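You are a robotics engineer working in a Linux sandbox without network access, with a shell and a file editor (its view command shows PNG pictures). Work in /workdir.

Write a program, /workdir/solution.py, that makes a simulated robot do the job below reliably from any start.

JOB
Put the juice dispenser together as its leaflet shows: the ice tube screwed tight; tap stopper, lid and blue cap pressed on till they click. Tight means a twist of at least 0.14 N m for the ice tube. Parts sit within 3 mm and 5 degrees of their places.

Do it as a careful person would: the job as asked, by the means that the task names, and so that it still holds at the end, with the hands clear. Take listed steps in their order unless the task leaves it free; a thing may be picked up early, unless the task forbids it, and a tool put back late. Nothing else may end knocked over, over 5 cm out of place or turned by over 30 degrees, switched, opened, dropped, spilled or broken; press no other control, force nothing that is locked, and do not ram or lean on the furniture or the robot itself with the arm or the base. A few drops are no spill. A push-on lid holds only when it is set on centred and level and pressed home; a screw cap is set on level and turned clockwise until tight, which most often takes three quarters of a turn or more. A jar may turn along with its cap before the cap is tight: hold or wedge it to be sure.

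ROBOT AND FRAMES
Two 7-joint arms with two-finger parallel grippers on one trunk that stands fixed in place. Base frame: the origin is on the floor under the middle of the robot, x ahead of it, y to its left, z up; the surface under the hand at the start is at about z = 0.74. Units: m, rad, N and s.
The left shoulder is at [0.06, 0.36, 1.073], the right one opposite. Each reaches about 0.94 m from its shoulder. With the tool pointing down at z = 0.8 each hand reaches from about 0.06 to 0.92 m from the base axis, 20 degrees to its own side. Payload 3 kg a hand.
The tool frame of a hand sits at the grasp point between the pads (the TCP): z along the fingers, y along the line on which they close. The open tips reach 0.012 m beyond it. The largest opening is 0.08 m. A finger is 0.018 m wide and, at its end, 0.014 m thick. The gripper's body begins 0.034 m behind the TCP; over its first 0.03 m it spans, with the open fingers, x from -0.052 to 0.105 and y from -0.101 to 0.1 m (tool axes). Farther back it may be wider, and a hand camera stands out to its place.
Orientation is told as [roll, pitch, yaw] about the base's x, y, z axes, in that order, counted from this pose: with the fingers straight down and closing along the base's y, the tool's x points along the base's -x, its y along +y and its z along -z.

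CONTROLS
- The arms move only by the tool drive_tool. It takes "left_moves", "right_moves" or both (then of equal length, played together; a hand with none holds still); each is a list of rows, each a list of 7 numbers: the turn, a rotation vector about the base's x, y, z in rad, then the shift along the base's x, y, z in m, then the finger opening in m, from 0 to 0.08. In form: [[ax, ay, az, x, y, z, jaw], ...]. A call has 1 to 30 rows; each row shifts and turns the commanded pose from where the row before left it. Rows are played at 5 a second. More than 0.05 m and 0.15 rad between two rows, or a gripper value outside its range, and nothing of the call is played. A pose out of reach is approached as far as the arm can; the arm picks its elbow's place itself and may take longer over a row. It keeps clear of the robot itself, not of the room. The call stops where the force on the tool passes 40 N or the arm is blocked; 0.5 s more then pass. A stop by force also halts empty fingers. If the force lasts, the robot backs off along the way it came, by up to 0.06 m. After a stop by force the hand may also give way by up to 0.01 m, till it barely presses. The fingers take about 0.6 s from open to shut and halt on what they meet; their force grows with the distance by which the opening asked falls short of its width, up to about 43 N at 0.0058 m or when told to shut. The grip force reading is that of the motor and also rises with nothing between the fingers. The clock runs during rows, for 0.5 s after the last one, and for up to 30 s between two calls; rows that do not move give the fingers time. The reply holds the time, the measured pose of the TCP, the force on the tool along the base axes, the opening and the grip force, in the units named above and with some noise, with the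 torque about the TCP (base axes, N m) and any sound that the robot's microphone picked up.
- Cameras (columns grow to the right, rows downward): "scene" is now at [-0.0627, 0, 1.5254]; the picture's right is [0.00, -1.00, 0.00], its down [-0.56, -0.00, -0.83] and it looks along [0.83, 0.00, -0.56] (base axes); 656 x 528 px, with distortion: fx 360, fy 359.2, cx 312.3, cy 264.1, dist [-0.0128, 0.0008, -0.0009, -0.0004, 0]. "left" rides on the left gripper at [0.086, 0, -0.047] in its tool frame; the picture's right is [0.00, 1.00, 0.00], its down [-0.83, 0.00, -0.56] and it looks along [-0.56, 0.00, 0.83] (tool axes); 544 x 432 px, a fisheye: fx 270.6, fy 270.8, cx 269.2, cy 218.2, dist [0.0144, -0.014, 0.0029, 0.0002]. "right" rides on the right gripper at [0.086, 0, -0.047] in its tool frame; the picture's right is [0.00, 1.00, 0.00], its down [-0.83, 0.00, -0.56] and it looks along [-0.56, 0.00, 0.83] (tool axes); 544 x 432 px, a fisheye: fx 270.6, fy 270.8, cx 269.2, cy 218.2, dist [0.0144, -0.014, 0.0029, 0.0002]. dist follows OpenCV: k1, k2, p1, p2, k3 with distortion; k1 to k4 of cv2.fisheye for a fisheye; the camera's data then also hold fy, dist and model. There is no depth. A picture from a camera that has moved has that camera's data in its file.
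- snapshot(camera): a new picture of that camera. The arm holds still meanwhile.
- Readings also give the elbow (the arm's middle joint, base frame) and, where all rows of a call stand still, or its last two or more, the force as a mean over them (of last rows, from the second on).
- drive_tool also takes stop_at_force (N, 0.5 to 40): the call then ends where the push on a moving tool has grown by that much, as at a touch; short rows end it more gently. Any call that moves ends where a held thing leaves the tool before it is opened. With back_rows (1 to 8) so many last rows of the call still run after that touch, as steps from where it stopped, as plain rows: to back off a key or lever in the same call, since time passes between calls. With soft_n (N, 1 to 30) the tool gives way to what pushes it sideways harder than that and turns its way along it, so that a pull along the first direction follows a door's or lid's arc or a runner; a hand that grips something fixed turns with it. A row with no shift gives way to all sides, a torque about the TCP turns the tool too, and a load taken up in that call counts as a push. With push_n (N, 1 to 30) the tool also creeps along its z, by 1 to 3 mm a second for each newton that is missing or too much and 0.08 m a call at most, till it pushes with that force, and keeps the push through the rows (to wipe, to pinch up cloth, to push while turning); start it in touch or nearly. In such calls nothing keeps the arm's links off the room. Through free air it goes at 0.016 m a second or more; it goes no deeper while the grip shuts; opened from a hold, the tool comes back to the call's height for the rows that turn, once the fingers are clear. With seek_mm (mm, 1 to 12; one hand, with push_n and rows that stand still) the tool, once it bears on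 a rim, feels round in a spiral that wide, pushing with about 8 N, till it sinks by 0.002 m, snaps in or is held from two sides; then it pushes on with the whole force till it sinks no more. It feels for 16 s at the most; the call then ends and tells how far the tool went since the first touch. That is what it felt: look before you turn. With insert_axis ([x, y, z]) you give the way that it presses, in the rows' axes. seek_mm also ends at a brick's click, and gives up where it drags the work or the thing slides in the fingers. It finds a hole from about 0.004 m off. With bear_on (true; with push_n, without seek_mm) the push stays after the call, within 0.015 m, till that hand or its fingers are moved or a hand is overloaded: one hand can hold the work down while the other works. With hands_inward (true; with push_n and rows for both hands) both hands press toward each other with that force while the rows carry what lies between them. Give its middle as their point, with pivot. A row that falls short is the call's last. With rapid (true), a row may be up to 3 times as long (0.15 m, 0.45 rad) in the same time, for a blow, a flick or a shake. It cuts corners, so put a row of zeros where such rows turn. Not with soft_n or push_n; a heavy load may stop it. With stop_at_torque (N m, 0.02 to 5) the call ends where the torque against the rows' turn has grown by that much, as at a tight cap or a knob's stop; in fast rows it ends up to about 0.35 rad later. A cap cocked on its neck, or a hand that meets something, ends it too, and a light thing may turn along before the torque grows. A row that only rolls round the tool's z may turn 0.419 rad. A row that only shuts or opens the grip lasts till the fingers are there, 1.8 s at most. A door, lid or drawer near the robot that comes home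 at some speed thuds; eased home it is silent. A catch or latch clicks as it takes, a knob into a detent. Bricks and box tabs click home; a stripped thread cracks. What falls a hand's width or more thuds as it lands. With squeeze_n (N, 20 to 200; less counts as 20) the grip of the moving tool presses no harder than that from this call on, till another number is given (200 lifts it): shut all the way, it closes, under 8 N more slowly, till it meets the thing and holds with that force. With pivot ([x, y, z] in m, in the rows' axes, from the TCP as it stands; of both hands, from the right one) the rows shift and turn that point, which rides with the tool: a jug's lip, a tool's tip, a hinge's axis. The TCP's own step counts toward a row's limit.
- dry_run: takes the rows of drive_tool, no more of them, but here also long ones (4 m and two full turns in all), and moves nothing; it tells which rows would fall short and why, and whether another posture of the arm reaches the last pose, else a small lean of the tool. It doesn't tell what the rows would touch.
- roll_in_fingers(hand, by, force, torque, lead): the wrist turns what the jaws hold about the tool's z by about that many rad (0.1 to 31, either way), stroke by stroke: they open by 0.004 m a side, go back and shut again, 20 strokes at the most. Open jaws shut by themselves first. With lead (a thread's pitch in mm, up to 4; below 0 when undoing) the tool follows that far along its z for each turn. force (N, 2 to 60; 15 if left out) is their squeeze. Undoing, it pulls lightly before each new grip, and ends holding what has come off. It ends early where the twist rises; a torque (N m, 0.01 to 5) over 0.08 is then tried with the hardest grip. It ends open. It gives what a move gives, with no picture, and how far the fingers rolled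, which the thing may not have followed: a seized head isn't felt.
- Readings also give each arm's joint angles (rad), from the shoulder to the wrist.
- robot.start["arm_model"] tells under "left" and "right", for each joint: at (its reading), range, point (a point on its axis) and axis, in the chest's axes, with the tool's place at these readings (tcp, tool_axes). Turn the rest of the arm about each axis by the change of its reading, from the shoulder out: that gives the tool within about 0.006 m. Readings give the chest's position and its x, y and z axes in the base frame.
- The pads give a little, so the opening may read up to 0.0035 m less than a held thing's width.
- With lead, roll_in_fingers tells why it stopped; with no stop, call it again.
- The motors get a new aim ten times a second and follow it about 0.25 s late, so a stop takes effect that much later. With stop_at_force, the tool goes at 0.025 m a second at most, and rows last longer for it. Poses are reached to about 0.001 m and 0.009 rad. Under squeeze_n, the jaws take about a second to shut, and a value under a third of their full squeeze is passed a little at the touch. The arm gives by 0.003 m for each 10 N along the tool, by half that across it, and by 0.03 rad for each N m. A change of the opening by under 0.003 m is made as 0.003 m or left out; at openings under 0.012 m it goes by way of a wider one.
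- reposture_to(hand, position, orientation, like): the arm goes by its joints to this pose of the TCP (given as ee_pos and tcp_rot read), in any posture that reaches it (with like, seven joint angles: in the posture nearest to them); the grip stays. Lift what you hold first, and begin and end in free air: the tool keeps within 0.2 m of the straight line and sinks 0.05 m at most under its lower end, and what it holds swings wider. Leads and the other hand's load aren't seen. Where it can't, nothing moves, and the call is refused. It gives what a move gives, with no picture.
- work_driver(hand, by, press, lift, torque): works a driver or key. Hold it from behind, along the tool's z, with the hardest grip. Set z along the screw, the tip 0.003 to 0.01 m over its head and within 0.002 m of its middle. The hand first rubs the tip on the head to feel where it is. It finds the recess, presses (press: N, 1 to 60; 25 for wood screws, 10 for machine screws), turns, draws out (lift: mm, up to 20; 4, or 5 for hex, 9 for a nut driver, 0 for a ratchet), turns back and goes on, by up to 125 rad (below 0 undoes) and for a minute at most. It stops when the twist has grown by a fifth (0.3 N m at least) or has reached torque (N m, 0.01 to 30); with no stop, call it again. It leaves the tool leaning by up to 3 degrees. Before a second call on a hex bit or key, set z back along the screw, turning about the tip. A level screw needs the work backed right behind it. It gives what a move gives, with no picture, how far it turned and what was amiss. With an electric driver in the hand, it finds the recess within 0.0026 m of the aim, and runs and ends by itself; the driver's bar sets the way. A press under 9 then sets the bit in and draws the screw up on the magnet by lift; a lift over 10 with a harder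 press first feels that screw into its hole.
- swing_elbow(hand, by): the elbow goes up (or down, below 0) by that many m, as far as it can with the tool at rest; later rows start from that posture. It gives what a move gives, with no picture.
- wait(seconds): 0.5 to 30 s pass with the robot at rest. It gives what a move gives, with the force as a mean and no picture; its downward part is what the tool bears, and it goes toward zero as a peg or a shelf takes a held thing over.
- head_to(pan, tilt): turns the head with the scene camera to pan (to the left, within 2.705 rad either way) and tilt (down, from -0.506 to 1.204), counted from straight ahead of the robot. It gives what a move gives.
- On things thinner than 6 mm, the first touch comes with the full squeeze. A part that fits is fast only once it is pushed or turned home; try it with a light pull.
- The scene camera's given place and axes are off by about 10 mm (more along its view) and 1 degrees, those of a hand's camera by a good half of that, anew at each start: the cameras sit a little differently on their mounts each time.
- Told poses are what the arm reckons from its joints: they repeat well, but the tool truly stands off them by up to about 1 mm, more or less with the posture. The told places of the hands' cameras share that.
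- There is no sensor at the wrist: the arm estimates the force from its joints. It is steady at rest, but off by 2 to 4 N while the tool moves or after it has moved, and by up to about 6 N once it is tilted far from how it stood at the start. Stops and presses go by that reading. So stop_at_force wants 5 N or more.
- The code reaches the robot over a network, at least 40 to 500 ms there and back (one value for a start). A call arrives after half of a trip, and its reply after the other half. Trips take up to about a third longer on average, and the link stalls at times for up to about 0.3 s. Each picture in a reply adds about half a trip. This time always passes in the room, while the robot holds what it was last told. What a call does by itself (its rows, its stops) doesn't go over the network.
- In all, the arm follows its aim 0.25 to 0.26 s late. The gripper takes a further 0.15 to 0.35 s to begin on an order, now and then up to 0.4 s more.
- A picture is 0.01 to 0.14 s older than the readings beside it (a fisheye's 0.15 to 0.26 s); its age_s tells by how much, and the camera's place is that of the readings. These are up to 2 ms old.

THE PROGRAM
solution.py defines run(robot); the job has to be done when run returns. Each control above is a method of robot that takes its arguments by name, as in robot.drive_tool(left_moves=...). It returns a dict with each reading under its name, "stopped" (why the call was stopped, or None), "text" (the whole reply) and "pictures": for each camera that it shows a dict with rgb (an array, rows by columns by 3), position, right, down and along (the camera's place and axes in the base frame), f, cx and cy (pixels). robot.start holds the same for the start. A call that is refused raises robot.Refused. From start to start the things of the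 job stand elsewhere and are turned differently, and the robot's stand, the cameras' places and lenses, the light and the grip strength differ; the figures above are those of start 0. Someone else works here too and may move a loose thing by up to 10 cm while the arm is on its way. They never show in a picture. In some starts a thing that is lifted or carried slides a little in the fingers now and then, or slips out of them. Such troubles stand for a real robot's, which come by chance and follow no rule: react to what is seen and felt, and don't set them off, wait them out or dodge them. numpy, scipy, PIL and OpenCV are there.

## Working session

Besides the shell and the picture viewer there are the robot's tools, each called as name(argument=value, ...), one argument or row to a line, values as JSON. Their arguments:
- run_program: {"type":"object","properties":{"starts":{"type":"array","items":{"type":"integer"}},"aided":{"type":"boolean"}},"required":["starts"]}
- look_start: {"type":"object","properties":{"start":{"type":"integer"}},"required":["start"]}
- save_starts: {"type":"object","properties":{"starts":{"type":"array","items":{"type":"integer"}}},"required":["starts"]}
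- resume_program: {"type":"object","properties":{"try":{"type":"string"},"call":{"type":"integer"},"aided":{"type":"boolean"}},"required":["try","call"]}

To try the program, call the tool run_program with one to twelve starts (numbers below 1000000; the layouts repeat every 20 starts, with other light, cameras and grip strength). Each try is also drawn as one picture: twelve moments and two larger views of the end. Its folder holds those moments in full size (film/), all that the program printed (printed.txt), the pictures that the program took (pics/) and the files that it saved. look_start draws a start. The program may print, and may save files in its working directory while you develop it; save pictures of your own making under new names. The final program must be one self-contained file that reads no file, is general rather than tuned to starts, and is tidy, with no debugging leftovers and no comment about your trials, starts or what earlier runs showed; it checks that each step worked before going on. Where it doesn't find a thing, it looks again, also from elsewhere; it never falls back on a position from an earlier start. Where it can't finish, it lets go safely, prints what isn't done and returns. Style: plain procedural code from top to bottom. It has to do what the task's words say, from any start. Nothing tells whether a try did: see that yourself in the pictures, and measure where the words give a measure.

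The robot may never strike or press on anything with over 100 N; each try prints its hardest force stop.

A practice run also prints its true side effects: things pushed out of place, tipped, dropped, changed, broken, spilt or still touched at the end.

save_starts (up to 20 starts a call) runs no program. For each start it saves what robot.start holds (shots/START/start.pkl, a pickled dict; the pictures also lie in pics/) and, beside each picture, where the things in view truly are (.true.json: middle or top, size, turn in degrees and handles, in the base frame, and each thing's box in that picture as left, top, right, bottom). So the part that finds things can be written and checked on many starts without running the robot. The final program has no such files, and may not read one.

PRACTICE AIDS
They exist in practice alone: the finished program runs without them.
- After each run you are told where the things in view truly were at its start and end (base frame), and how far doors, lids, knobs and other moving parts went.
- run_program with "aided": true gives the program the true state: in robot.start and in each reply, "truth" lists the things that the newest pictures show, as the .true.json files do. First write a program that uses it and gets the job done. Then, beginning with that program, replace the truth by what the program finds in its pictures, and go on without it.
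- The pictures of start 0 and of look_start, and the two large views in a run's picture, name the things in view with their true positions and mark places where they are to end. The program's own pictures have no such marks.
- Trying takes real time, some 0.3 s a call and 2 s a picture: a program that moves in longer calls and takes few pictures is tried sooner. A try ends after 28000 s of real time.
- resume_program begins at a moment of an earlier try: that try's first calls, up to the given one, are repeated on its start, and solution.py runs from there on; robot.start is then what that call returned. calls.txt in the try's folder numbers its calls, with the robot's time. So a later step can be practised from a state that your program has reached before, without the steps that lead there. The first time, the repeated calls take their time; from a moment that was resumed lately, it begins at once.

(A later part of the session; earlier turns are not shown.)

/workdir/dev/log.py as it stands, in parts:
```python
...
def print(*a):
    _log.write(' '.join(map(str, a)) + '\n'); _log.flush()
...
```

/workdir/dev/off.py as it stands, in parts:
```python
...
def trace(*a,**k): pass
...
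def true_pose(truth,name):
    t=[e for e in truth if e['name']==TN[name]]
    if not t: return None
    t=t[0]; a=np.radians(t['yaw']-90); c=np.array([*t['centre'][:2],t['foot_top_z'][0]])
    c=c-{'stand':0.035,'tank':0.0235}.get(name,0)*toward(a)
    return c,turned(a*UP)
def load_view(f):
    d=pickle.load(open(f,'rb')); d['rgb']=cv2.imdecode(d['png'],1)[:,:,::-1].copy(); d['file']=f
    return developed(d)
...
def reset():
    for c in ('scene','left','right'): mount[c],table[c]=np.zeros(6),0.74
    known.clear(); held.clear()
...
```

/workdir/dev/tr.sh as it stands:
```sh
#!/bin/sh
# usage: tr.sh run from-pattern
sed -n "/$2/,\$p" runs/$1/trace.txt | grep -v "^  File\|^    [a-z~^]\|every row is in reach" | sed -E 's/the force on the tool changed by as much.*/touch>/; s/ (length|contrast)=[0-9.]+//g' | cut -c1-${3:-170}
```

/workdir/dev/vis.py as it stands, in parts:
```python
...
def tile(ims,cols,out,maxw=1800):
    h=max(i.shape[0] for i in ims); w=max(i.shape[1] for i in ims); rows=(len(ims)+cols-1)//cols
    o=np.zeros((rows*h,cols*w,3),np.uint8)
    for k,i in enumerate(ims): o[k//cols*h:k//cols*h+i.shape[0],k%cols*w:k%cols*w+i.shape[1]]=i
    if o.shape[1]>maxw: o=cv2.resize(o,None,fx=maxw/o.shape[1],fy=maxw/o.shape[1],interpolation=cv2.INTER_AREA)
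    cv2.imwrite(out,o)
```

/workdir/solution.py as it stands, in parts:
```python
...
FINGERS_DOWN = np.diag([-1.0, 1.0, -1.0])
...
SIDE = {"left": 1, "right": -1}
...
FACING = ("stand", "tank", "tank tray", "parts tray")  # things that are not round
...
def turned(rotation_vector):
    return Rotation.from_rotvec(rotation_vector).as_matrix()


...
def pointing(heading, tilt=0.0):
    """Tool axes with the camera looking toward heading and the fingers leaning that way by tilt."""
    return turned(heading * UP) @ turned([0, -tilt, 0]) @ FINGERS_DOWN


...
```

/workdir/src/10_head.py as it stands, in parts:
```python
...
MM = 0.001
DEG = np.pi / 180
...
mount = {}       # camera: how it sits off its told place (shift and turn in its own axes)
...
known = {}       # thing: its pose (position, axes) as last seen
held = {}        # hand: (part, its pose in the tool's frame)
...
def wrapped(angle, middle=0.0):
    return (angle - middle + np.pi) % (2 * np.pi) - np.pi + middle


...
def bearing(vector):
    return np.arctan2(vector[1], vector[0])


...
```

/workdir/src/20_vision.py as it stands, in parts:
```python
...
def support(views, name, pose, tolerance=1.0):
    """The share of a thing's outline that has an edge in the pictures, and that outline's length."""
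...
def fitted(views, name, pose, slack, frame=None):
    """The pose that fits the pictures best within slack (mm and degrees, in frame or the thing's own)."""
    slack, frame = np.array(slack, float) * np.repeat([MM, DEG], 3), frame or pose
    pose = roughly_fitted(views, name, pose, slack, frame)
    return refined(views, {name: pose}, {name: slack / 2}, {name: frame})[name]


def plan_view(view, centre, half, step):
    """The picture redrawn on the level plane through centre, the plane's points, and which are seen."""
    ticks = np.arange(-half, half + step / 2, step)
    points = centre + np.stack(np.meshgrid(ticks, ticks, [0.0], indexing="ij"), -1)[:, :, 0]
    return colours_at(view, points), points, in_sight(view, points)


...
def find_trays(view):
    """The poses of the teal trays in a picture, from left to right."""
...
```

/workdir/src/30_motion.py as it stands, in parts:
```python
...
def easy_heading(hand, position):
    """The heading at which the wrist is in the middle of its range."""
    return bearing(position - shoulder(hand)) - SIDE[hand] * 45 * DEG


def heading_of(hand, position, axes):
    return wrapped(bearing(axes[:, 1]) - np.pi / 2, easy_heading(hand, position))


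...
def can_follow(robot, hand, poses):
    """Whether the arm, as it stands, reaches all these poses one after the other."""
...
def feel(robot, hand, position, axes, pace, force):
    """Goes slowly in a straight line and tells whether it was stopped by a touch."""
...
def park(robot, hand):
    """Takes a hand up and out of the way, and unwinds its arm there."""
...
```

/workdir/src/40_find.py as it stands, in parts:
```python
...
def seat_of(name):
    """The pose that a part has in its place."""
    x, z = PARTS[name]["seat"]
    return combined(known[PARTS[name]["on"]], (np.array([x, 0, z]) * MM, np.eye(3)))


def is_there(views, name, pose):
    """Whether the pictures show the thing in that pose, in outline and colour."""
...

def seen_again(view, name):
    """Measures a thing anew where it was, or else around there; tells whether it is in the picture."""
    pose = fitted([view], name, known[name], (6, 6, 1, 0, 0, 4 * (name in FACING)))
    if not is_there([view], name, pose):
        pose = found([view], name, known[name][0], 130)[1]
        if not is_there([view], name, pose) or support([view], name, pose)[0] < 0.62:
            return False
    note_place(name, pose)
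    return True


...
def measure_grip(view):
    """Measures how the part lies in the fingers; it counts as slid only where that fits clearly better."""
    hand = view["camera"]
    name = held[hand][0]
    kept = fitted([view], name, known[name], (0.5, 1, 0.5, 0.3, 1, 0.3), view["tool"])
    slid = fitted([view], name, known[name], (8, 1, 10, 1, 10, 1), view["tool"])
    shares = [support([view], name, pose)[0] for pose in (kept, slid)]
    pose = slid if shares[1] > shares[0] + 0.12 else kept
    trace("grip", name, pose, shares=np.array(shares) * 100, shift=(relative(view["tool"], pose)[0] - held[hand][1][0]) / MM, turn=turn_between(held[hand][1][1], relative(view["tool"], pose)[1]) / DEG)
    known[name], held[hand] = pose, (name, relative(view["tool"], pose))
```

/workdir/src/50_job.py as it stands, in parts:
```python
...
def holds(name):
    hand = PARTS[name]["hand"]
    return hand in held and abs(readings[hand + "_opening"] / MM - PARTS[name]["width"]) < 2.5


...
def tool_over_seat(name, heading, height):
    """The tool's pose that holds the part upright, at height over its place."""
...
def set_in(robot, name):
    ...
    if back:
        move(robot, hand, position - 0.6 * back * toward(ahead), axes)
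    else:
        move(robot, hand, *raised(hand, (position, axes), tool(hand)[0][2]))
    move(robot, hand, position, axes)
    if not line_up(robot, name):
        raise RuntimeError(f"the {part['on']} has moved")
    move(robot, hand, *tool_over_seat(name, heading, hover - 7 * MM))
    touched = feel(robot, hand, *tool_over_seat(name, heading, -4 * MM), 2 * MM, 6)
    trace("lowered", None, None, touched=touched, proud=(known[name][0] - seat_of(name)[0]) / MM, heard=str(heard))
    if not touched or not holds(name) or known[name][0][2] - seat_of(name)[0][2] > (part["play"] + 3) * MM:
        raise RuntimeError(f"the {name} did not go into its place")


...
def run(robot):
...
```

View /workdir/runs/023_start11/film.png

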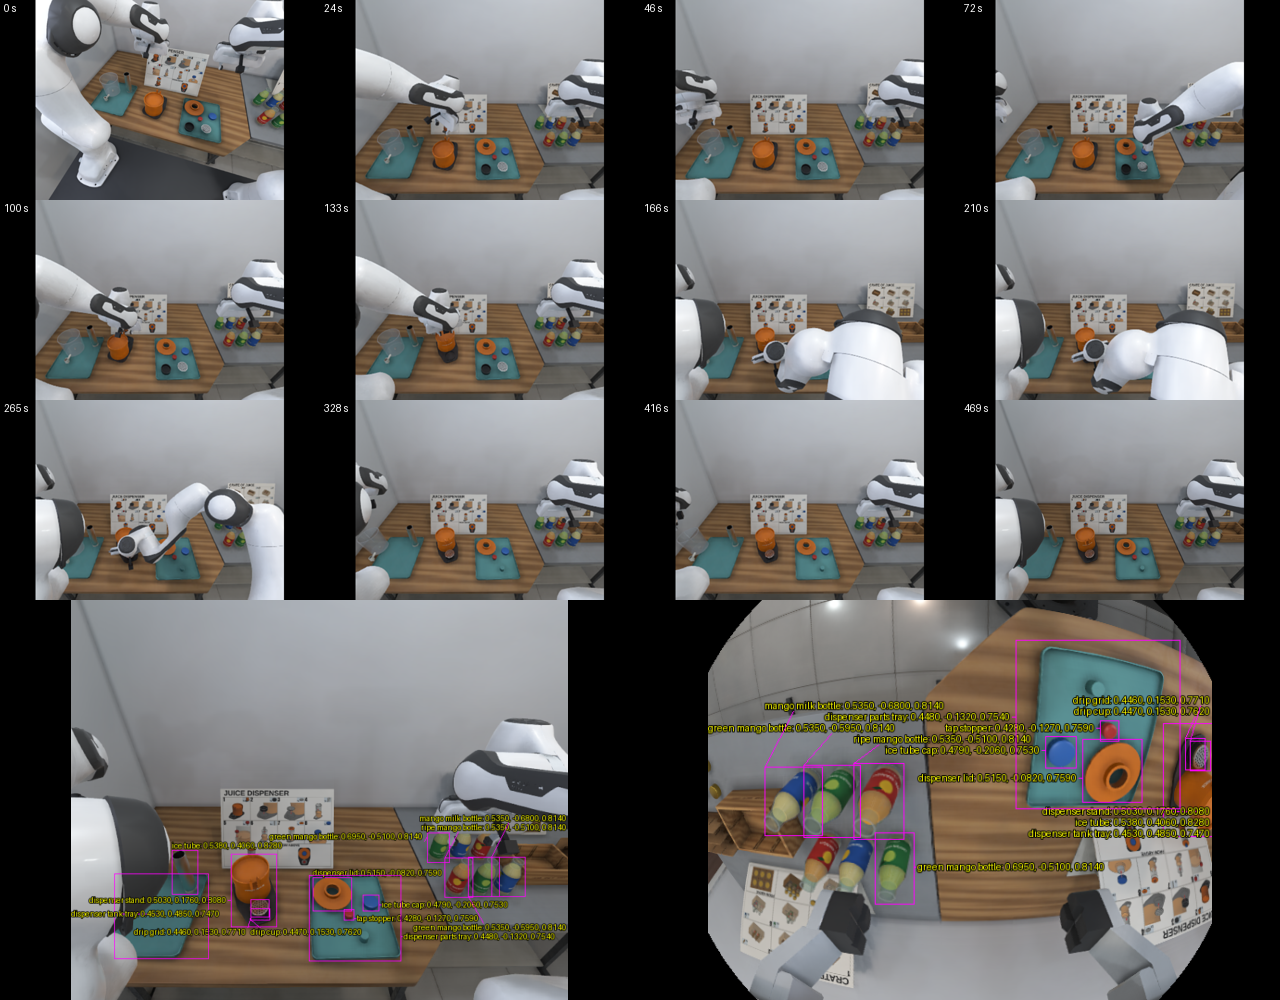

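```bash
cd /workdir && sh dev/tr.sh 023_start2 "= tank" 150 | head -36 | grep -v "^\[view"; echo; sh dev/tr.sh 023_start14 "= cap" 150 | head -36 | grep -v "^\[view"; echo; sh dev/tr.sh 023_start19 "= stopper" 150 | head -48 | grep -v "^\[view"
```

```text
  ===== tank 
  grasp  how=(2.5 0.0 110.0) room=66.80 reach=-348.83
  is_there tank ERR(-0.2 -0.7 0.7) yaw 0.1 share=0.81
  shut  opening=3.40
  grip tank ERR(0.9 0.3 -0.1) yaw 1.2 tilt 0.3/0 shares=(72.9 78.0) shift=(0.5 -0.0 0.2) turn=(0.1 0.4 0.1)
  is_there stand ERR(1.2 -0.4 0.5) yaw 0.3 share=0.68
  grip tank ERR(0.9 -0.2 0.1) yaw 0.3 tilt 0.3/0 shares=(74.0 77.7) shift=(-0.3 -0.3 0.5) turn=(-0.1 -0.3 -0.1)
  is_there stand ERR(1.2 -1.1 0.6) yaw 1.7 share=0.70
    <call 108 drive_tool t=175.6: stopped in row 13 (left hand): touch>
  lowered  touched=True proud=(2.5 -0.9 14.5) heard=[]
Trouble: the tank did not go into its place
  grip tank ERR(1.8 -2.0 0.7) yaw 5.0 tilt 2.9/3 shares=(45.1 66.1) shift=(-5.7 0.4 6.1) turn=(-0.2 -2.8 -0.1)
  is_there stand ERR(0.7 -0.0 0.7) yaw 0.1 share=0.65
  grip tank ERR(1.3 -2.3 0.3) yaw 4.8 tilt 0.1/0 shares=(62.6 63.8) shift=(-0.3 -0.2 -0.3) turn=(0.1 -0.1 0.2)
  is_there stand ERR(1.3 -1.0 0.4) yaw 1.5 share=0.71
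    <call 119 drive_tool t=191.2: stopped in row 18 (left hand): touch>
  lowered  touched=True proud=(0.4 -1.6 4.7) heard=[]
Trouble: the tank did not go into its place
    <call 125 drive_tool t=203.8: stopped in row 14 (left hand): touch>
  grasp  how=(2.4 0.0 110.0) room=68.74 reach=-363.54
  is_there tank ERR(2.8 -0.7 2.2) yaw 1.5 tilt 2.8/0 share=0.56
  grasp  how=(2.4 0.0 110.0) room=66.58 reach=-352.63
  is_there tank ERR(2.8 -0.9 1.9) yaw 1.4 tilt 2.8/0 share=0.56
  shut  opening=3.40
  grip tank ERR(0.8 -0.5 1.3) yaw 0.1 tilt 1.6/1 shares=(47.9 78.0) shift=(3.1 1.6 6.3) turn=(-0.6 1.7 0.4)
  is_there stand ERR(1.1 -0.4 1.0) yaw 0.2 share=0.65
  grip tank ERR(0.2 -0.1 0.5) yaw 0.1 tilt 0.1/0 shares=(77.2 76.8) shift=(-0.2 0.2 0.1) turn=(-0.1 -0.1 -0.1)

  ===== cap 
  grasp  how=(49.6 0.0 4.0) room=10.48 reach=-297.59
  is_there cap ERR(-0.8 -0.4 -1.0) share=0.80
  shut  opening=49.00
  grip cap ERR(-1.0 -0.7 -0.5) tilt 1.0/0 shares=(78.7 77.9) shift=(-0.1 -0.0 0.3) turn=(0.2 1.2 0.4)
  is_there lid ERR(-0.2 0.3 -1.3) share=0.74
  grip cap ERR(-0.6 -0.8 -1.3) tilt 1.2/1 shares=(77.0 77.9) shift=(0.0 0.2 0.2) turn=(-0.4 -1.1 0.3)
  is_there lid ERR(-0.1 0.1 -1.3) share=0.74
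  lowered  touched=False proud=(-0.0 -0.5 -0.7) heard=[]
Trouble: the cap did not go into its place
  grip cap ERR(-1.0 -1.0 -0.9) tilt 1.0/0 shares=(81.2 81.4) shift=(-0.0 -0.1 -0.4) turn=(-0.2 1.1 -0.1)
  is_there lid ERR(0.1 0.5 -1.4) share=0.75
  grip cap ERR(-0.3 -1.2 -1.3) tilt 1.6/1 shares=(78.4 77.4) shift=(-0.3 -0.0 0.5) turn=(0.0 -1.4 0.3)
  is_there lid ERR(-0.1 0.3 -1.4) share=0.75
  lowered  touched=False proud=(0.1 -0.4 -0.6) heard=[]
Trouble: the cap did not go into its place
  grasp  how=(49.6 0.0 4.0) room=10.10 reach=-298.44
  is_there cap ERR(-0.5 -0.6 -1.2) tilt 0.4/0 share=0.77
  shut  opening=49.00
  grip cap ERR(-0.7 -0.5 -1.2) tilt 1.3/0 shares=(27.8 77.4) shift=(0.5 -0.2 2.5) turn=(-0.9 0.7 -0.0)
  is_there lid ERR(0.0 0.6 -1.5) share=0.75
  grip cap ERR(-0.8 -0.9 -0.9) tilt 0.9/2 shares=(77.8 77.7) shift=(-0.0 -0.0 0.4) turn=(0.0 -0.9 0.2)
  is_there lid ERR(0.3 0.2 -1.4) share=0.74
    <call 282 drive_tool t=530.9: stopped in row 10 (right hand): touch>
  lowered  touched=True proud=(-0.5 0.1 -0.1) heard=[]
    <call 283 drive_tool t=535.6: heard: snap>
  pressed  proud=(-0.4 0.5 -1.8) force=(-5.2 -8.5 26.3) heard=['heard: snap']
The dispenser is put together.

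  ===== stopper 
  grasp  how=(19.2 25.0 15.0) room=8.12 reach=-323.12
  is_there stopper ERR(-0.4 -1.1 1.6) share=0.80
  shut  opening=26.70
  grip stopper ERR(0.2 -0.4 0.2) tilt 2.8/0 shares=(50.3 71.8) shift=(-0.1 -0.3 -0.7) turn=(-0.0 2.9 0.2)
  is_there stand ERR(0.4 -1.0 0.1) yaw 0.6 share=0.67
    <call 141 drive_tool t=208.6: stopped in row 15 (left hand): touch>
  grip stopper ERR(1.1 -0.9 0.4) tilt 0.8/3 shares=(77.7 76.1) shift=(-0.6 -0.0 0.3) turn=(-0.2 -0.7 -0.2)
  is_there stand ERR(2.4 -0.8 -0.2) yaw 1.4 share=0.65
    <call 147 drive_tool t=214.3: stopped in row 7 (right hand): touch>
  lowered  touched=True proud=(-0.5 0.4 10.5) heard=[]
Trouble: the stopper did not go into its place
  grip stopper ERR(0.7 -1.0 -0.1) tilt 1.3/2 shares=(74.6 75.3) shift=(0.7 -0.1 -0.3) turn=(0.0 1.3 -0.3)
  is_there stand ERR(0.8 -1.0 -0.3) yaw 0.6 share=0.68
    <call 159 drive_tool t=234.5: stopped in row 16 (left hand): touch>
  grip stopper ERR(1.3 -0.6 0.3) tilt 1.1/3 shares=(76.9 77.5) shift=(-0.9 0.0 0.3) turn=(0.2 -1.1 0.2)
  is_there stand ERR(0.4 -1.1 0.5) yaw 0.6 share=0.68
    <call 165 drive_tool t=241.2: stopped in row 12 (right hand): touch>
  lowered  touched=True proud=(-0.5 0.2 1.8) heard=[]
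    <call 167 drive_tool t=248.0: heard: snap>
  pressed  proud=(0.1 0.3 -0.4) force=(-2.8 -6.7 27.6) heard=['heard: snap']
  ===== tube 
  grasp  how=(3.1 0.0 144.0) room=72.71 reach=-229.63
  is_there tube ERR(0.4 0.6 -0.5) share=0.83
  shut  opening=39.90
    <call 184 drive_tool t=270.3: stopped in row 2 (left hand): the held thing left the tool; the commanded pose is now the measured one>
Trouble: the left hand was stopped: stopped in row 2 (left hand): the held thing left the tool; the commanded pose is now the measured one
  is_there tube ERR(0.5 0.1 -0.0) share=0.87
  grasp  how=(3.2 0.0 144.0) room=72.74 reach=-230.38
  is_there tube ERR(1.3 0.3 -0.7) share=0.86
  shut  opening=39.90
  grip tube ERR(0.4 0.2 -0.2) tilt 0.2/0 shares=(70.5 70.3) shift=(0.1 -0.3 0.1) turn=(-0.0 -0.1 0.0)
  is_there tank ERR(-0.6 0.3 0.0) yaw 0.8 share=0.89
  grip tube ERR(0.8 0.6 0.5) tilt 0.3/0 shares=(75.0 75.1) shift=(-0.1 0.1 -0.1) turn=(-0.1 -0.1 0.1)
  is_there tank ERR(-0.5 0.2 0.4) yaw 0.1 share=0.87
    <call 212 drive_tool t=305.7: stopped in row 9 (left hand): touch>
  lowered  touched=True proud=(0.4 0.5 4.2) heard=[]
```

```bash
cd /workdir && grep -n "left the tool" -B4 -A5 runs/023_start13/trace.txt runs/023_start17/trace.txt -h | grep -v "\[view\|Trouble: the right" | cut -c1-130; sh dev/tr.sh 023_start13 "= lid" 140 | grep -v "^\[view" | head -50
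```

```text
53-  grasp  how=(-27.6 33.0 3.5) room=27.80 reach=-346.53
55-  is_there grid ERR(0.2 -1.1 0.3) share=0.85 length=487.85 contrast=1.00
56-  shut  opening=57.00
57:    <call 87 drive_tool t=127.9: stopped in row 1 (right hand): the held thing left the tool; the commanded pose is now the mea
61-  is_there grid ERR(0.6 -0.2 0.7) share=0.87 length=471.79 contrast=1.00
62-  dry  text=every row is in reach
63-  grasp  how=(-27.6 33.0 3.5) room=29.00 reach=-348.14
--
148-  grip lid ERR(1.4 -0.4 -0.0) tilt 0.2/0 shares=(86.3 87.3) shift=(-0.1 -0.0 -0.1) turn=(0.0 -0.0 -0.2)
149-  is_there tank ERR(0.4 -0.9 0.3) yaw 0.5 share=0.90 length=677.38 contrast=1
150-  lowered  touched=False proud=(0.5 0.4 0.2) heard=[]
151-Trouble: the lid did not go into its place
152:    <call 233 drive_tool t=389.5: heard: thud | stopped in row 6 (right hand): the held thing left the tool; the commanded pos
154-  dry  text=every row is in reach
155-  grasp  how=(19.1 10.0 19.5) room=64.78 reach=-94.13
157-  is_there lid ERR(11.0 160.9 335.0) tilt 0.3/0 share=0.36 length=1535.29 contrast=-0.33
158-  found lid ERR(-109.3 142.8 332.0) score=0.43 share=0.46
--
35-  grasp  how=(-28.1 33.0 9.0) room=12.57 reach=-348.45
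37-  is_there cup ERR(-0.4 -0.3 -0.2) share=0.89 length=797.23 contrast=1
38-  shut  opening=57.20
39:    <call 64 drive_tool t=109.9: stopped in row 7 (right hand): the held thing left the tool; the commanded pose is now the mea
43-  is_there cup ERR(2.4 1.4 -11.6) tilt 0.0/21 share=0.65 length=713.07 contrast=1
44-  dry  text=every row is in reach
45-  grasp  how=(18.7 33.0 9.0) room=10.51 reach=-271.63
--
81-  grasp  how=(-59.4 33.0 3.5) room=13.90 reach=-352.94
83-  is_there grid ERR(0.3 -0.4 0.0) share=0.89 length=481.53 contrast=1.00
84-  shut  opening=56.60
85:    <call 132 drive_tool t=207.8: stopped in row 6 (right hand): the held thing left the tool; the commanded pose is now the me
89-  is_there grid ERR(0.3 0.2 -0.3) share=0.88 length=442.63 contrast=1.00
90-  dry  text=every row is in reach
91-  grasp  how=(-47.1 33.0 3.5) room=9.19 reach=-305.28
  ===== lid 
  grasp  how=(19.8 10.0 19.5) room=28.90 reach=-174.94
  is_there lid ERR(0.9 -1.2 0.3) share=0.90
  shut  opening=55.00
  grip lid ERR(1.4 -0.0 -0.2) tilt 0.5/0 shares=(85.6 87.9) shift=(-0.2 -0.2 0.7) turn=(0.1 -0.2 -0.2)
  is_there tank ERR(-0.0 -0.7 0.0) yaw 0.3 share=0.90
  grip lid ERR(1.1 -0.7 0.1) tilt 0.3/1 shares=(38.6 87.4) shift=(1.1 -0.1 5.4) turn=(-0.1 0.1 -1.0)
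  is_there tank ERR(0.6 -0.5 0.3) yaw 0.6 share=0.91
  lowered  touched=False proud=(0.4 0.7 0.4) heard=[]
Trouble: the lid did not go into its place
  grip lid ERR(1.0 -0.4 0.2) tilt 0.3/0 shares=(86.6 86.7) shift=(0.1 0.0 0.0) turn=(-0.1 0.1 -0.2)
  is_there tank ERR(-0.2 -1.3 0.3) yaw 0.2 share=0.89
  grip lid ERR(1.4 -0.4 -0.0) tilt 0.2/0 shares=(86.3 87.3) shift=(-0.1 -0.0 -0.1) turn=(0.0 -0.0 -0.2)
  is_there tank ERR(0.4 -0.9 0.3) yaw 0.5 share=0.90
  lowered  touched=False proud=(0.5 0.4 0.2) heard=[]
Trouble: the lid did not go into its place
    <call 233 drive_tool t=389.5: heard: thud | stopped in row 6 (right hand): the held thing left the tool; the commanded pose is now the m
Trouble: the right hand was stopped: stopped in row 6 (right hand): the held thing left the tool; the commanded pose is now the measured one
  grasp  how=(19.1 10.0 19.5) room=64.78 reach=-94.13
  is_there lid ERR(11.0 160.9 335.0) tilt 0.3/0 share=0.36 contrast=-0.33
  found lid ERR(-109.3 142.8 332.0) score=0.43 share=0.46
  is_there lid ERR(-109.3 142.8 332.0) share=0.46
  is_there lid ERR(1.5 -1.0 -0.1) share=0.92
  grasp  how=(17.6 10.0 19.5) room=27.58 reach=-208.14
  is_there lid ERR(-1.2 -7.4 62.5) tilt 0.4/0 share=0.31
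  found lid ERR(-77.4 104.8 62.5) score=0.65 share=0.44
  is_there lid ERR(-77.4 104.8 62.5) share=0.44
  is_there lid ERR(0.4 -1.2 -0.1) share=0.91
  grasp  how=(17.6 10.0 19.5) room=26.74 reach=-209.21
  is_there lid ERR(-0.2 -9.8 62.6) tilt 0.2/0 share=0.29
  found lid ERR(-35.7 98.1 65.0) score=0.64 share=0.39
  is_there lid ERR(-35.7 98.1 65.0) share=0.39
  is_there lid ERR(0.3 -1.2 0.2) share=0.91
  grasp  how=(17.6 10.0 19.5) room=26.86 reach=-209.26
  is_there lid ERR(-2.1 -5.1 63.0) tilt 0.3/0 share=0.29
  found lid ERR(-80.6 102.2 65.6) score=0.65 share=0.42
  is_there lid ERR(-80.6 102.2 65.6) share=0.42
  is_there lid ERR(0.3 -1.2 0.5) share=0.91
Trouble: the lid does not stay where it was seen
  is_there lid ERR(-0.3 -1.1 1.1) share=0.91
  grasp  how=(17.7 10.0 19.5) room=26.87 reach=-209.87
  is_there lid ERR(0.6 -1.5 -0.0) share=0.91
  shut  opening=54.80
  grip lid ERR(0.8 -0.6 -0.0) tilt 0.7/0 shares=(86.9 87.5) shift=(-0.5 0.6 1.2) turn=(0.1 -0.3 0.4)
  is_there tank ERR(0.2 -1.8 0.7) yaw -0.3 share=0.88
  grip lid ERR(1.1 -0.4 -0.0) tilt 0.2/0 shares=(86.0 86.0) shift=(-0.0 0.2 -0.0) turn=(-0.2 0.0 -0.2)
  is_there tank ERR(0.8 -1.0 0.3) yaw -0.2 share=0.92
  lowered  touched=False proud=(0.7 0.6 0.5) heard=['heard: thud']
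Trouble: the lid did not go into its place
    <call 308 drive_tool t=500.9: stopped in row 15 (right hand): touch>
```

```bash
cd /workdir && cat dev/off.py dev/ov.py; nproc; ls runs | wc -l
```

```text
import sys, glob, pickle, time, json
import numpy as np, cv2
sys.path.insert(0,'dev')
src=''.join(open(f).read() for f in sorted(glob.glob('src/*.py')))
def trace(*a,**k): pass
exec(compile(src,'src','exec'))
np.set_printoptions(precision=2,suppress=True,linewidth=170)
TN={'stand':'dispenser stand','cup':'drip cup','grid':'drip grid','tank':'dispenser tank','stopper':'tap stopper','tube':'ice tube','lid':'dispenser lid','cap':'ice tube cap','parts tray':'dispenser parts tray','tank tray':'dispenser tank tray'}
def true_pose(truth,name):
    t=[e for e in truth if e['name']==TN[name]]
    if not t: return None
    t=t[0]; a=np.radians(t['yaw']-90); c=np.array([*t['centre'][:2],t['foot_top_z'][0]])
    c=c-{'stand':0.035,'tank':0.0235}.get(name,0)*toward(a)
    return c,turned(a*UP)
def load_view(f):
    d=pickle.load(open(f,'rb')); d['rgb']=cv2.imdecode(d['png'],1)[:,:,::-1].copy(); d['file']=f
    return developed(d)
def load_run(d): return [load_view(f) for f in sorted(glob.glob(d+'/**/view*.pkl',recursive=True))]
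def reset():
    for c in ('scene','left','right'): mount[c],table[c]=np.zeros(6),0.74
    known.clear(); held.clear()
def draw(view,poses,sc=2,crop=None):
    im=cv2.resize(view['rgb'][:,:,::-1],None,fx=sc,fy=sc,interpolation=cv2.INTER_CUBIC); allu=[]
    for n,p in poses.items():
        e=edges_near(view,n,p,3)
        if not e: continue
        hit=(e[3]*np.exp(-0.5*e[4]**2)).max(1)
        u=(pixels(view,e[0])+0.5)*sc-0.5; allu.append(u)
        for q,h in zip(u,hit): cv2.circle(im,(int(round(q[0]*4)),int(round(q[1]*4))),4,(0,255,0) if h>0.45 else (255,0,255),-1,cv2.LINE_AA,2)
    if crop and allu:
        u=np.vstack(allu); lo=np.maximum(u.min(0)-crop,0).astype(int); hi=(u.max(0)+crop).astype(int); im=im[lo[1]:hi[1],lo[0]:hi[0]]
    return im[::-1,::-1].copy() if view['camera']!='scene' else im
from vis import tile
# usage: ov.py out cols scale  run:view:name[,name][:t]   (t: draw at the true pose)
exec(open('dev/off.py').read())
out,cols,sc=sys.argv[1],int(sys.argv[2]),float(sys.argv[3]); ims=[]
for a in sys.argv[4:]:
    r,k,names,*o=a.split(':'); v=load_view(f'runs/{r}/view{int(k):03d}.pkl')
    reset(); mount.update(v['mount']); known.update(v['known']); held.update(v['held'])
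    poses={}
    for n in filter(None,names.split(',')):
        p=known.get(n)
        if o and o[0]=='t': p=true_pose(v['truth'],n)
        elif o and o[0]=='f': p=fitted([v],n,p,(5,2,6,2,5,2),v['tool']) if v['camera'] in held and held[v['camera']][0]==n else fitted([v],n,p,(7,7,1,0,0,4))
        poses[n]=known[n]=p
    im=draw(v,poses,sc,int(14*sc)); cv2.putText(im,a.split('_')[-1],(3,12),0,0.45,(0,255,255),1); ims.append(im)
tile(ims,cols,out,1700)
2
54
```

```bash
cd /workdir && cat > dev/st.py <<'EOF'
# errors of the stand's measurement per kind of view, for several ways of fitting
exec(open('dev/off.py').read())
import re, collections
from multiprocessing import Pool
def err(p,t):
    return np.array([*( (p[0]+p[1]@[0.097,0,0]-t[0]-t[1]@[0.097,0,0])@t[1]/MM)[:2], ((p[0]-t[0])@t[1]/MM)[1], wrapped(bearing(p[1][:,0])-bearing(t[1][:,0]))/DEG])
def one(run):
    out=[]; sec=None; cnt=collections.Counter(); est={}
    for l in open(run+'/trace.txt'):
        m=re.match(r'\s*===== (\w+)',l)
        if m: sec=m.group(1)
        m=re.match(r'\[view (\d+)',l)
        if m: k=int(m.group(1))
        if l.startswith('  is_there stand') and sec:
            v=load_view(f'{run}/view{k:03d}.pkl'); reset(); mount.update(v['mount']); known.update(v['known']); held.update(v['held'])
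            t=true_pose(v['truth'],'stand')
            if t is None: continue
            h=v['camera'] in held
            if sec=='cup' and v['camera']=='left': est={}; continue
            if not est: est={m:known['stand'] for m in METHODS}
            if h: measure_grip(v)
            cnt[sec,h]+=1
            kind=sec+(' check' if not h else ' peek' if cnt[sec,h]%2 else ' hover')
            for m,f in METHODS.items():
                known['stand']=est[m]
                p=f(v,est[m]); est[m]=(np.array([*p[0][:2],est[m][0][2]]),p[1])
                out.append((kind,m,err(p,t),run[5:]+':%d'%k))
    return out
def A(v,p): return fitted([v],'stand',p,(6,6,1,0,0,4))
def B(v,p):
    a=A(v,p); b=fitted([v],'stand',p,(1,1,0.5,0,0,0.7))
    return a if support([v],'stand',a)[0]>support([v],'stand',b)[0]+0.08 else b
def C(v,p):
    a=A(v,p); b=fitted([v],'stand',p,(0.5,0.5,0.5,0,0,0.3))
    return a if support([v],'stand',a)[0]>support([v],'stand',b)[0]+0.08 else b
METHODS=dict(A=A,B=B,C=C)
if __name__=='__main__':
    runs=[r for a in sys.argv[1:] for r in sorted(glob.glob('runs/'+a+'*'))]
    res=sum(Pool(2).map(one,runs),[])
    pickle.dump(res,open('/tmp/st.pkl','wb'))
    for kind in dict.fromkeys(r[0] for r in res):
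        s='%-14s'%kind
        for m in METHODS:
            e=np.array([r[2] for r in res if r[0]==kind and r[1]==m])
            s+=' |%s mean %4.1f %4.1f %4.1f sd %.1f %.1f %.1f max %.1f %.1f'%(m,*e.mean(0)[[0,1,3]],*e.std(0)[[0,1,3]],np.hypot(e[:,0],e[:,1]).max(),abs(e[:,3]).max())
        print(s)
EOF
time python3 dev/st.py 023
```

```text
cup peek       |A mean -1.1  0.2  0.2 sd 0.4 0.6 0.4 max 2.2 1.0 |B mean -0.9  0.2  0.1 sd 0.4 0.6 0.3 max 1.9 0.7 |C mean -0.6  0.1  0.0 sd 0.4 0.6 0.2 max 1.6 0.6
cup hover      |A mean -0.8  0.2  0.1 sd 0.4 0.7 0.4 max 1.7 0.9 |B mean -0.9  0.2  0.2 sd 0.5 0.7 0.4 max 2.2 0.9 |C mean -0.9  0.2  0.1 sd 0.4 0.7 0.3 max 1.8 0.8
cup check      |A mean -0.7  0.2  0.1 sd 0.4 0.6 0.4 max 1.8 0.8 |B mean -0.8  0.2  0.1 sd 0.3 0.7 0.4 max 1.8 0.9 |C mean -0.8  0.2  0.1 sd 0.3 0.7 0.4 max 1.8 0.8
grid peek      |A mean -1.1  0.2  0.2 sd 0.4 0.7 0.5 max 2.1 1.2 |B mean -1.1  0.2  0.2 sd 0.4 0.7 0.4 max 2.1 0.9 |C mean -1.1  0.2  0.2 sd 0.3 0.7 0.4 max 2.2 0.9
grid hover     |A mean -0.8  0.3  0.2 sd 0.4 0.7 0.4 max 2.0 0.8 |B mean -0.9  0.3  0.2 sd 0.5 0.7 0.4 max 2.1 0.8 |C mean -0.9  0.3  0.2 sd 0.5 0.7 0.4 max 2.1 0.8
grid check     |A mean -1.9  0.4  0.2 sd 1.4 0.7 0.5 max 4.6 1.0 |B mean -0.9  0.3  0.2 sd 0.4 0.7 0.5 max 2.1 1.1 |C mean -0.9  0.3  0.2 sd 0.4 0.7 0.4 max 2.0 0.9
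tank peek      |A mean -0.1  0.3  0.1 sd 0.6 1.3 0.8 max 3.6 2.5 |B mean -0.1 -0.1 -0.1 sd 0.6 0.9 0.3 max 1.7 0.7 |C mean -0.3  0.1  0.0 sd 0.4 1.0 0.4 max 2.1 0.9
tank hover     |A mean  0.0  0.3  0.2 sd 0.6 1.4 0.6 max 3.2 1.5 |B mean  0.0 -0.1 -0.0 sd 0.6 0.8 0.3 max 1.6 0.7 |C mean  0.0 -0.0  0.0 sd 0.5 0.9 0.3 max 1.9 0.7
tank check     |A mean  0.4  0.0  0.1 sd 0.4 0.9 0.5 max 1.5 1.6 |B mean  0.4 -0.2  0.1 sd 0.5 1.0 0.3 max 2.0 0.5 |C mean  0.3 -0.0  0.1 sd 0.5 1.0 0.3 max 1.8 0.5
stopper peek   |A mean -0.7  0.6  0.3 sd 0.4 0.9 0.4 max 2.4 1.0 |B mean -0.5  0.6  0.3 sd 0.3 0.9 0.4 max 2.1 0.9 |C mean -0.4  0.5  0.3 sd 0.4 0.9 0.3 max 2.4 0.7
stopper hover  |A mean -0.5  0.6  0.2 sd 0.4 1.0 0.5 max 2.4 1.2 |B mean -0.5  0.6  0.3 sd 0.4 1.0 0.5 max 2.4 1.2 |C mean -0.5  0.6  0.3 sd 0.4 1.0 0.4 max 2.4 0.9
real	1m32.394s
user	2m57.724s
sys	0m3.049s
```

```bash
cd /workdir && cp -r src src_v1 && python3 - <<'EOF'
def sub(p, *pairs):
    s=open(p).read()
    for a,b in pairs:
        assert s.count(a)==1,(p,a,s.count(a))
        s=s.replace(a,b)
    open(p,'w').write(s)
sub('src/40_find.py',
('''    pose = fitted([view], name, known[name], (6, 6, 1, 0, 0, 4 * (name in FACING)))
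    if not is_there([view], name, pose):''','''    turn = name in FACING
    pose = refitted(view, name, (0.7, 0.7, 0.5, 0, 0, 0.5 * turn), (6, 6, 1, 0, 0, 4 * turn), known[name])
    if not is_there([view], name, pose):'''),
('''def seen_again(view, name):''','''def refitted(view, name, near, far, frame):
    """A thing's pose within the near slack of what is known, or within the far one where that fits clearly better."""
    kept, moved = (fitted([view], name, known[name], slack, frame) for slack in (near, far))
    return moved if support([view], name, moved)[0] > support([view], name, kept)[0] + 0.1 else kept


def seen_again(view, name):'''),
('''    """Measures how the part lies in the fingers; it counts as slid only where that fits clearly better."""
    hand = view["camera"]
    name = held[hand][0]
    kept = fitted([view], name, known[name], (0.5, 1, 0.5, 0.3, 1, 0.3), view["tool"])
    slid = fitted([view], name, known[name], (8, 1, 10, 1, 10, 1), view["tool"])
    shares = [support([view], name, pose)[0] for pose in (kept, slid)]
    pose = slid if shares[1] > shares[0] + 0.12 else kept
    trace("grip", name, pose, shares=np.array(shares) * 100, ''','''    """Measures how the part lies in the fingers, where it may have slid."""
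    hand = view["camera"]
    name = held[hand][0]
    pose = refitted(view, name, (0.5, 1, 0.5, 0.3, 1, 0.3), (8, 1, 10, 1, 10, 1), view["tool"])
    if name in FACING:
        known[name] = pose
        pose = fitted([view], name, pose, (0.3, 0.3, 0.3, 0, 0, 7))
    trace("grip", name, pose, share=support([view], name, pose)[0], '''))
sub('src/50_job.py',
('''    touched = feel(robot, hand, *tool_over_seat(name, heading, -4 * MM), 2 * MM, 6)
''','''    touched = feel(robot, hand, *tool_over_seat(name, heading, -6 * MM), 2 * MM, 6)
'''),
('''    if not touched or not holds(name) or known[name][0][2] - seat_of(name)[0][2] > (part["play"] + 3) * MM:''',
'''    if not holds(name) or not -3.5 < (known[name][0] - seat_of(name)[0])[2] / MM < part["play"] + 3:'''))
sub('src/30_motion.py',
('''    return wrapped(bearing(axes[:, 1]) - np.pi / 2, easy_heading(hand, position))''',
'''    """How far the tool is turned about the vertical, apart from its lean."""
    turn = axes @ FINGERS_DOWN
    return wrapped(np.arctan2(turn[1, 0] - turn[0, 1], turn[0, 0] + turn[1, 1]), easy_heading(hand, position))'''))
EOF
cat > dev/lab1.py <<'EOF'

# ---- lab: which poses for passing a part from hand to hand are in reach
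def assemble(robot):
    for hand in SIDE: park(robot, hand)
    for hand in SIDE:
        s = SIDE[hand]
        for H in ([0.42, 0.0, 1.15], [0.5, 0.0, 1.15], [0.5, 0.0, 1.05]):
            for lean in (45, 70, 90):
                line = ''
                for heading in range(-150, 151, 30):
                    axes = turned([-s * lean * DEG, 0, 0]) @ pointing(heading * DEG)
                    line += ' %d' % heading if can_follow(robot, hand, [(np.array(H) + [0, s * 0.06, 0], axes), (np.array(H), axes)]) else ' .'
                print(hand, H, lean, line)
    import builtins; builtins.print(''.join(l for l in open('trace.txt') if l.startswith(('left', 'right'))))
EOF
cat src/*.py dev/log.py dev/lab1.py > solution.py
```

```text
(no output)
```

run_program(
  starts=[0],
  aided=true,
)

```text
start 0: the program ran to its end; ended at 42 s after 202 calls; force stops 0; side effects: none; picture: runs/024_start0/film.png
truly, at the start (base frame, m): dispenser stand middle [0.761, 0.157, 0.808], turned 82.0 degrees; drip cup middle [0.653, -0.084, 0.754], turned -92.0 degrees; drip grid middle [0.652, -0.179, 0.773], turned -92.0 degrees; dispenser tank middle [0.757, 0.461, 0.811], turned -91.0 degrees; tap stopper middle [0.721, -0.146, 0.759], turned -92.0 degrees; ice tube middle [0.818, 0.339, 0.828], turned -91.0 degrees; dispenser lid middle [0.81, -0.106, 0.759], turned -92.0 degrees; ice tube cap middle [0.768, -0.228, 0.753], turned -92.0 degrees; dispenser parts tray middle [0.74, -0.152, 0.754], turned -92.0 degrees; dispenser tank tray middle [0.735, 0.421, 0.747], turned -91.0 degrees
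truly, at the end (base frame, m): dispenser stand middle [0.761, 0.157, 0.808], turned 82.0 degrees; drip cup middle [0.653, -0.084, 0.754], turned -92.0 degrees; drip grid middle [0.652, -0.179, 0.773], turned -92.0 degrees; dispenser tank middle [0.757, 0.461, 0.811], turned -91.0 degrees; tap stopper middle [0.721, -0.146, 0.759], turned -92.0 degrees; ice tube middle [0.818, 0.339, 0.828], turned -91.0 degrees; dispenser lid middle [0.81, -0.106, 0.759], turned -92.0 degrees; ice tube cap middle [0.768, -0.228, 0.753], turned -92.0 degrees
left [0.42, 0.0, 1.15] 45  -150 -120 -90 -60 -30 0 30 60 . 120 150
left [0.42, 0.0, 1.15] 70  -150 -120 -90 -60 -30 0 30 60 . 120 150
left [0.42, 0.0, 1.15] 90  -150 -120 -90 -60 -30 0 30 60 . 120 150
left [0.5, 0.0, 1.15] 45  -150 -120 -90 -60 -30 0 30 60 90 120 150
left [0.5, 0.0, 1.15] 70  -150 -120 -90 -60 -30 0 30 60 90 120 150
left [0.5, 0.0, 1.15] 90  -150 -120 -90 -60 -30 0 30 60 90 120 150
left [0.5, 0.0, 1.05] 45  -150 -120 -90 -60 -30 0 30 60 90 120 150
left [0.5, 0.0, 1.05] 70  -150 -120 -90 -60 -30 0 30 60 90 120 150
left [0.5, 0.0, 1.05] 90  -150 -120 -90 -60 -30 0 30 60 90 120 150
right [0.42, 0.0, 1.15] 45  -150 -120 -90 -60 -30 0 30 60 90 120 150
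right [0.42, 0.0, 1.15] 70  -150 -120 -90 -60 -30 0 30 60 90 120 150
right [0.42, 0.0, 1.15] 90  -150 -120 -90 -60 -30 0 30 60 90 120 150
right [0.5, 0.0, 1.15] 45  -150 -120 -90 -60 -30 0 30 60 90 120 150
right [0.5, 0.0, 1.15] 70  -150 -120 -90 -60 -30 0 30 60 90 120 150
right [0.5, 0.0, 1.15] 90  -150 -120 -90 -60 -30 0 30 60 90 120 150
right [0.5, 0.0, 1.05] 45  -150 -120 -90 -60 -30 0 30 60 90 120 150
right [0.5, 0.0, 1.05] 70  -150 -120 -90 -60 -30 0 30 60 90 120 150
right [0.5, 0.0, 1.05] 90  -150 -120 -90 -60 -30 0 30 60 90 120 150

0
right [0.42, 0.0, 1.15] 70  -150 -120 -90 -60 -30 0 30 60 90 120 150
right [0.42, 0.0, 1.15] 90  -150 -120 -90 -60 -30 0 30 60 90 120 150
right [0.5, 0.0, 1.15] 45  -150 -120 -90 -60 -30 0 30 60 90 120 150
right [0.5, 0.0, 1.15] 70  -150 -120 -90 -60 -30 0 30 60 90 120 150
right [0.5, 0.0, 1.15] 90  -150 -120 -90 -60 -30 0 30 60 90 120 150
right [0.5, 0.0, 1.05] 45  -150 -120 -90 -60 -30 0 30 60 90 120 150
right [0.5, 0.0, 1.05] 70  -150 -120 -90 -60 -30 0 30 60 90 120 150
right [0.5, 0.0, 1.05] 90  -150 -120 -90 -60 -30 0 30 60 90 120 150
Not done: cup, grid, tank, stopper, tube, lid, cap.
```

```bash
cd /workdir && cat > /tmp/w.py <<'EOF'
exec(open('dev/off.py').read())
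ims=[]
for r in sorted(glob.glob('runs/023*')+glob.glob('runs/021*'))[::2]:
    v=load_view(r+'/view000.pkl'); reset()
    tr=find_trays(v)
    im,pts,seen=plan_view(v,np.array([0.6,0.1,0.74]),0.9,0.004)
    R,G,B=np.moveaxis(2*np.log(im),-1,0)
    wood=seen&(R-B>0.45)&(R>G)
    wood=cv2.morphologyEx(np.uint8(wood),cv2.MORPH_OPEN,np.ones((5,5)))>0
    n,lab=cv2.connectedComponents(np.uint8(wood)); big=1+np.bincount(lab[lab>0]-1).argmax(); w=lab==big
    t=tr[0][0]; p=tr[1][0]
    band=w&(abs(pts[...,0]-t[0])<0.15)
    print(r[5:],'left %.3f'%(pts[band][:,1].max()-t[1]),'right %.3f'%(pts[band][:,1].min()-p[1]),'near %.3f'%(pts[w][:,0].min()-t[0]),'far %.3f'%(pts[w][:,0].max()-t[0]), t[:2])
    ims.append(np.uint8(((im/16)**2-4).clip(0,255)*seen[...,None])[::-1,::-1,::-1].copy())
tile(ims[:6],3,'/tmp/a.png',1400)
EOF
python3 /tmp/w.py
```

```text
021_start0 left 0.341 right -0.280 near -0.241 far 0.611 [0.76 0.45]
021_start2 left 0.321 right -0.332 near -0.206 far 0.598 [0.44 0.34]
021_start5 left 0.313 right -0.334 near -0.200 far 0.640 [0.44 0.54]
021_start7 left 0.081 right -0.344 near -0.219 far 0.569 [0.45 0.39]
023_start11 left 0.274 right -0.297 near -0.227 far 0.561 [0.46 0.49]
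023_start13 left 0.287 right -0.300 near -0.221 far 0.575 [0.55 0.52]
023_start15 left 0.299 right -0.313 near -0.194 far 0.578 [0.49 0.49]
023_start17 left 0.296 right -0.302 near -0.206 far 0.610 [0.53 0.4 ]
023_start19 left -0.111 right 0.126 near -0.210 far 0.574 [0.55 0.46]
023_start21 left 0.342 right -0.303 near -0.224 far 0.652 [0.54 0.41]
```

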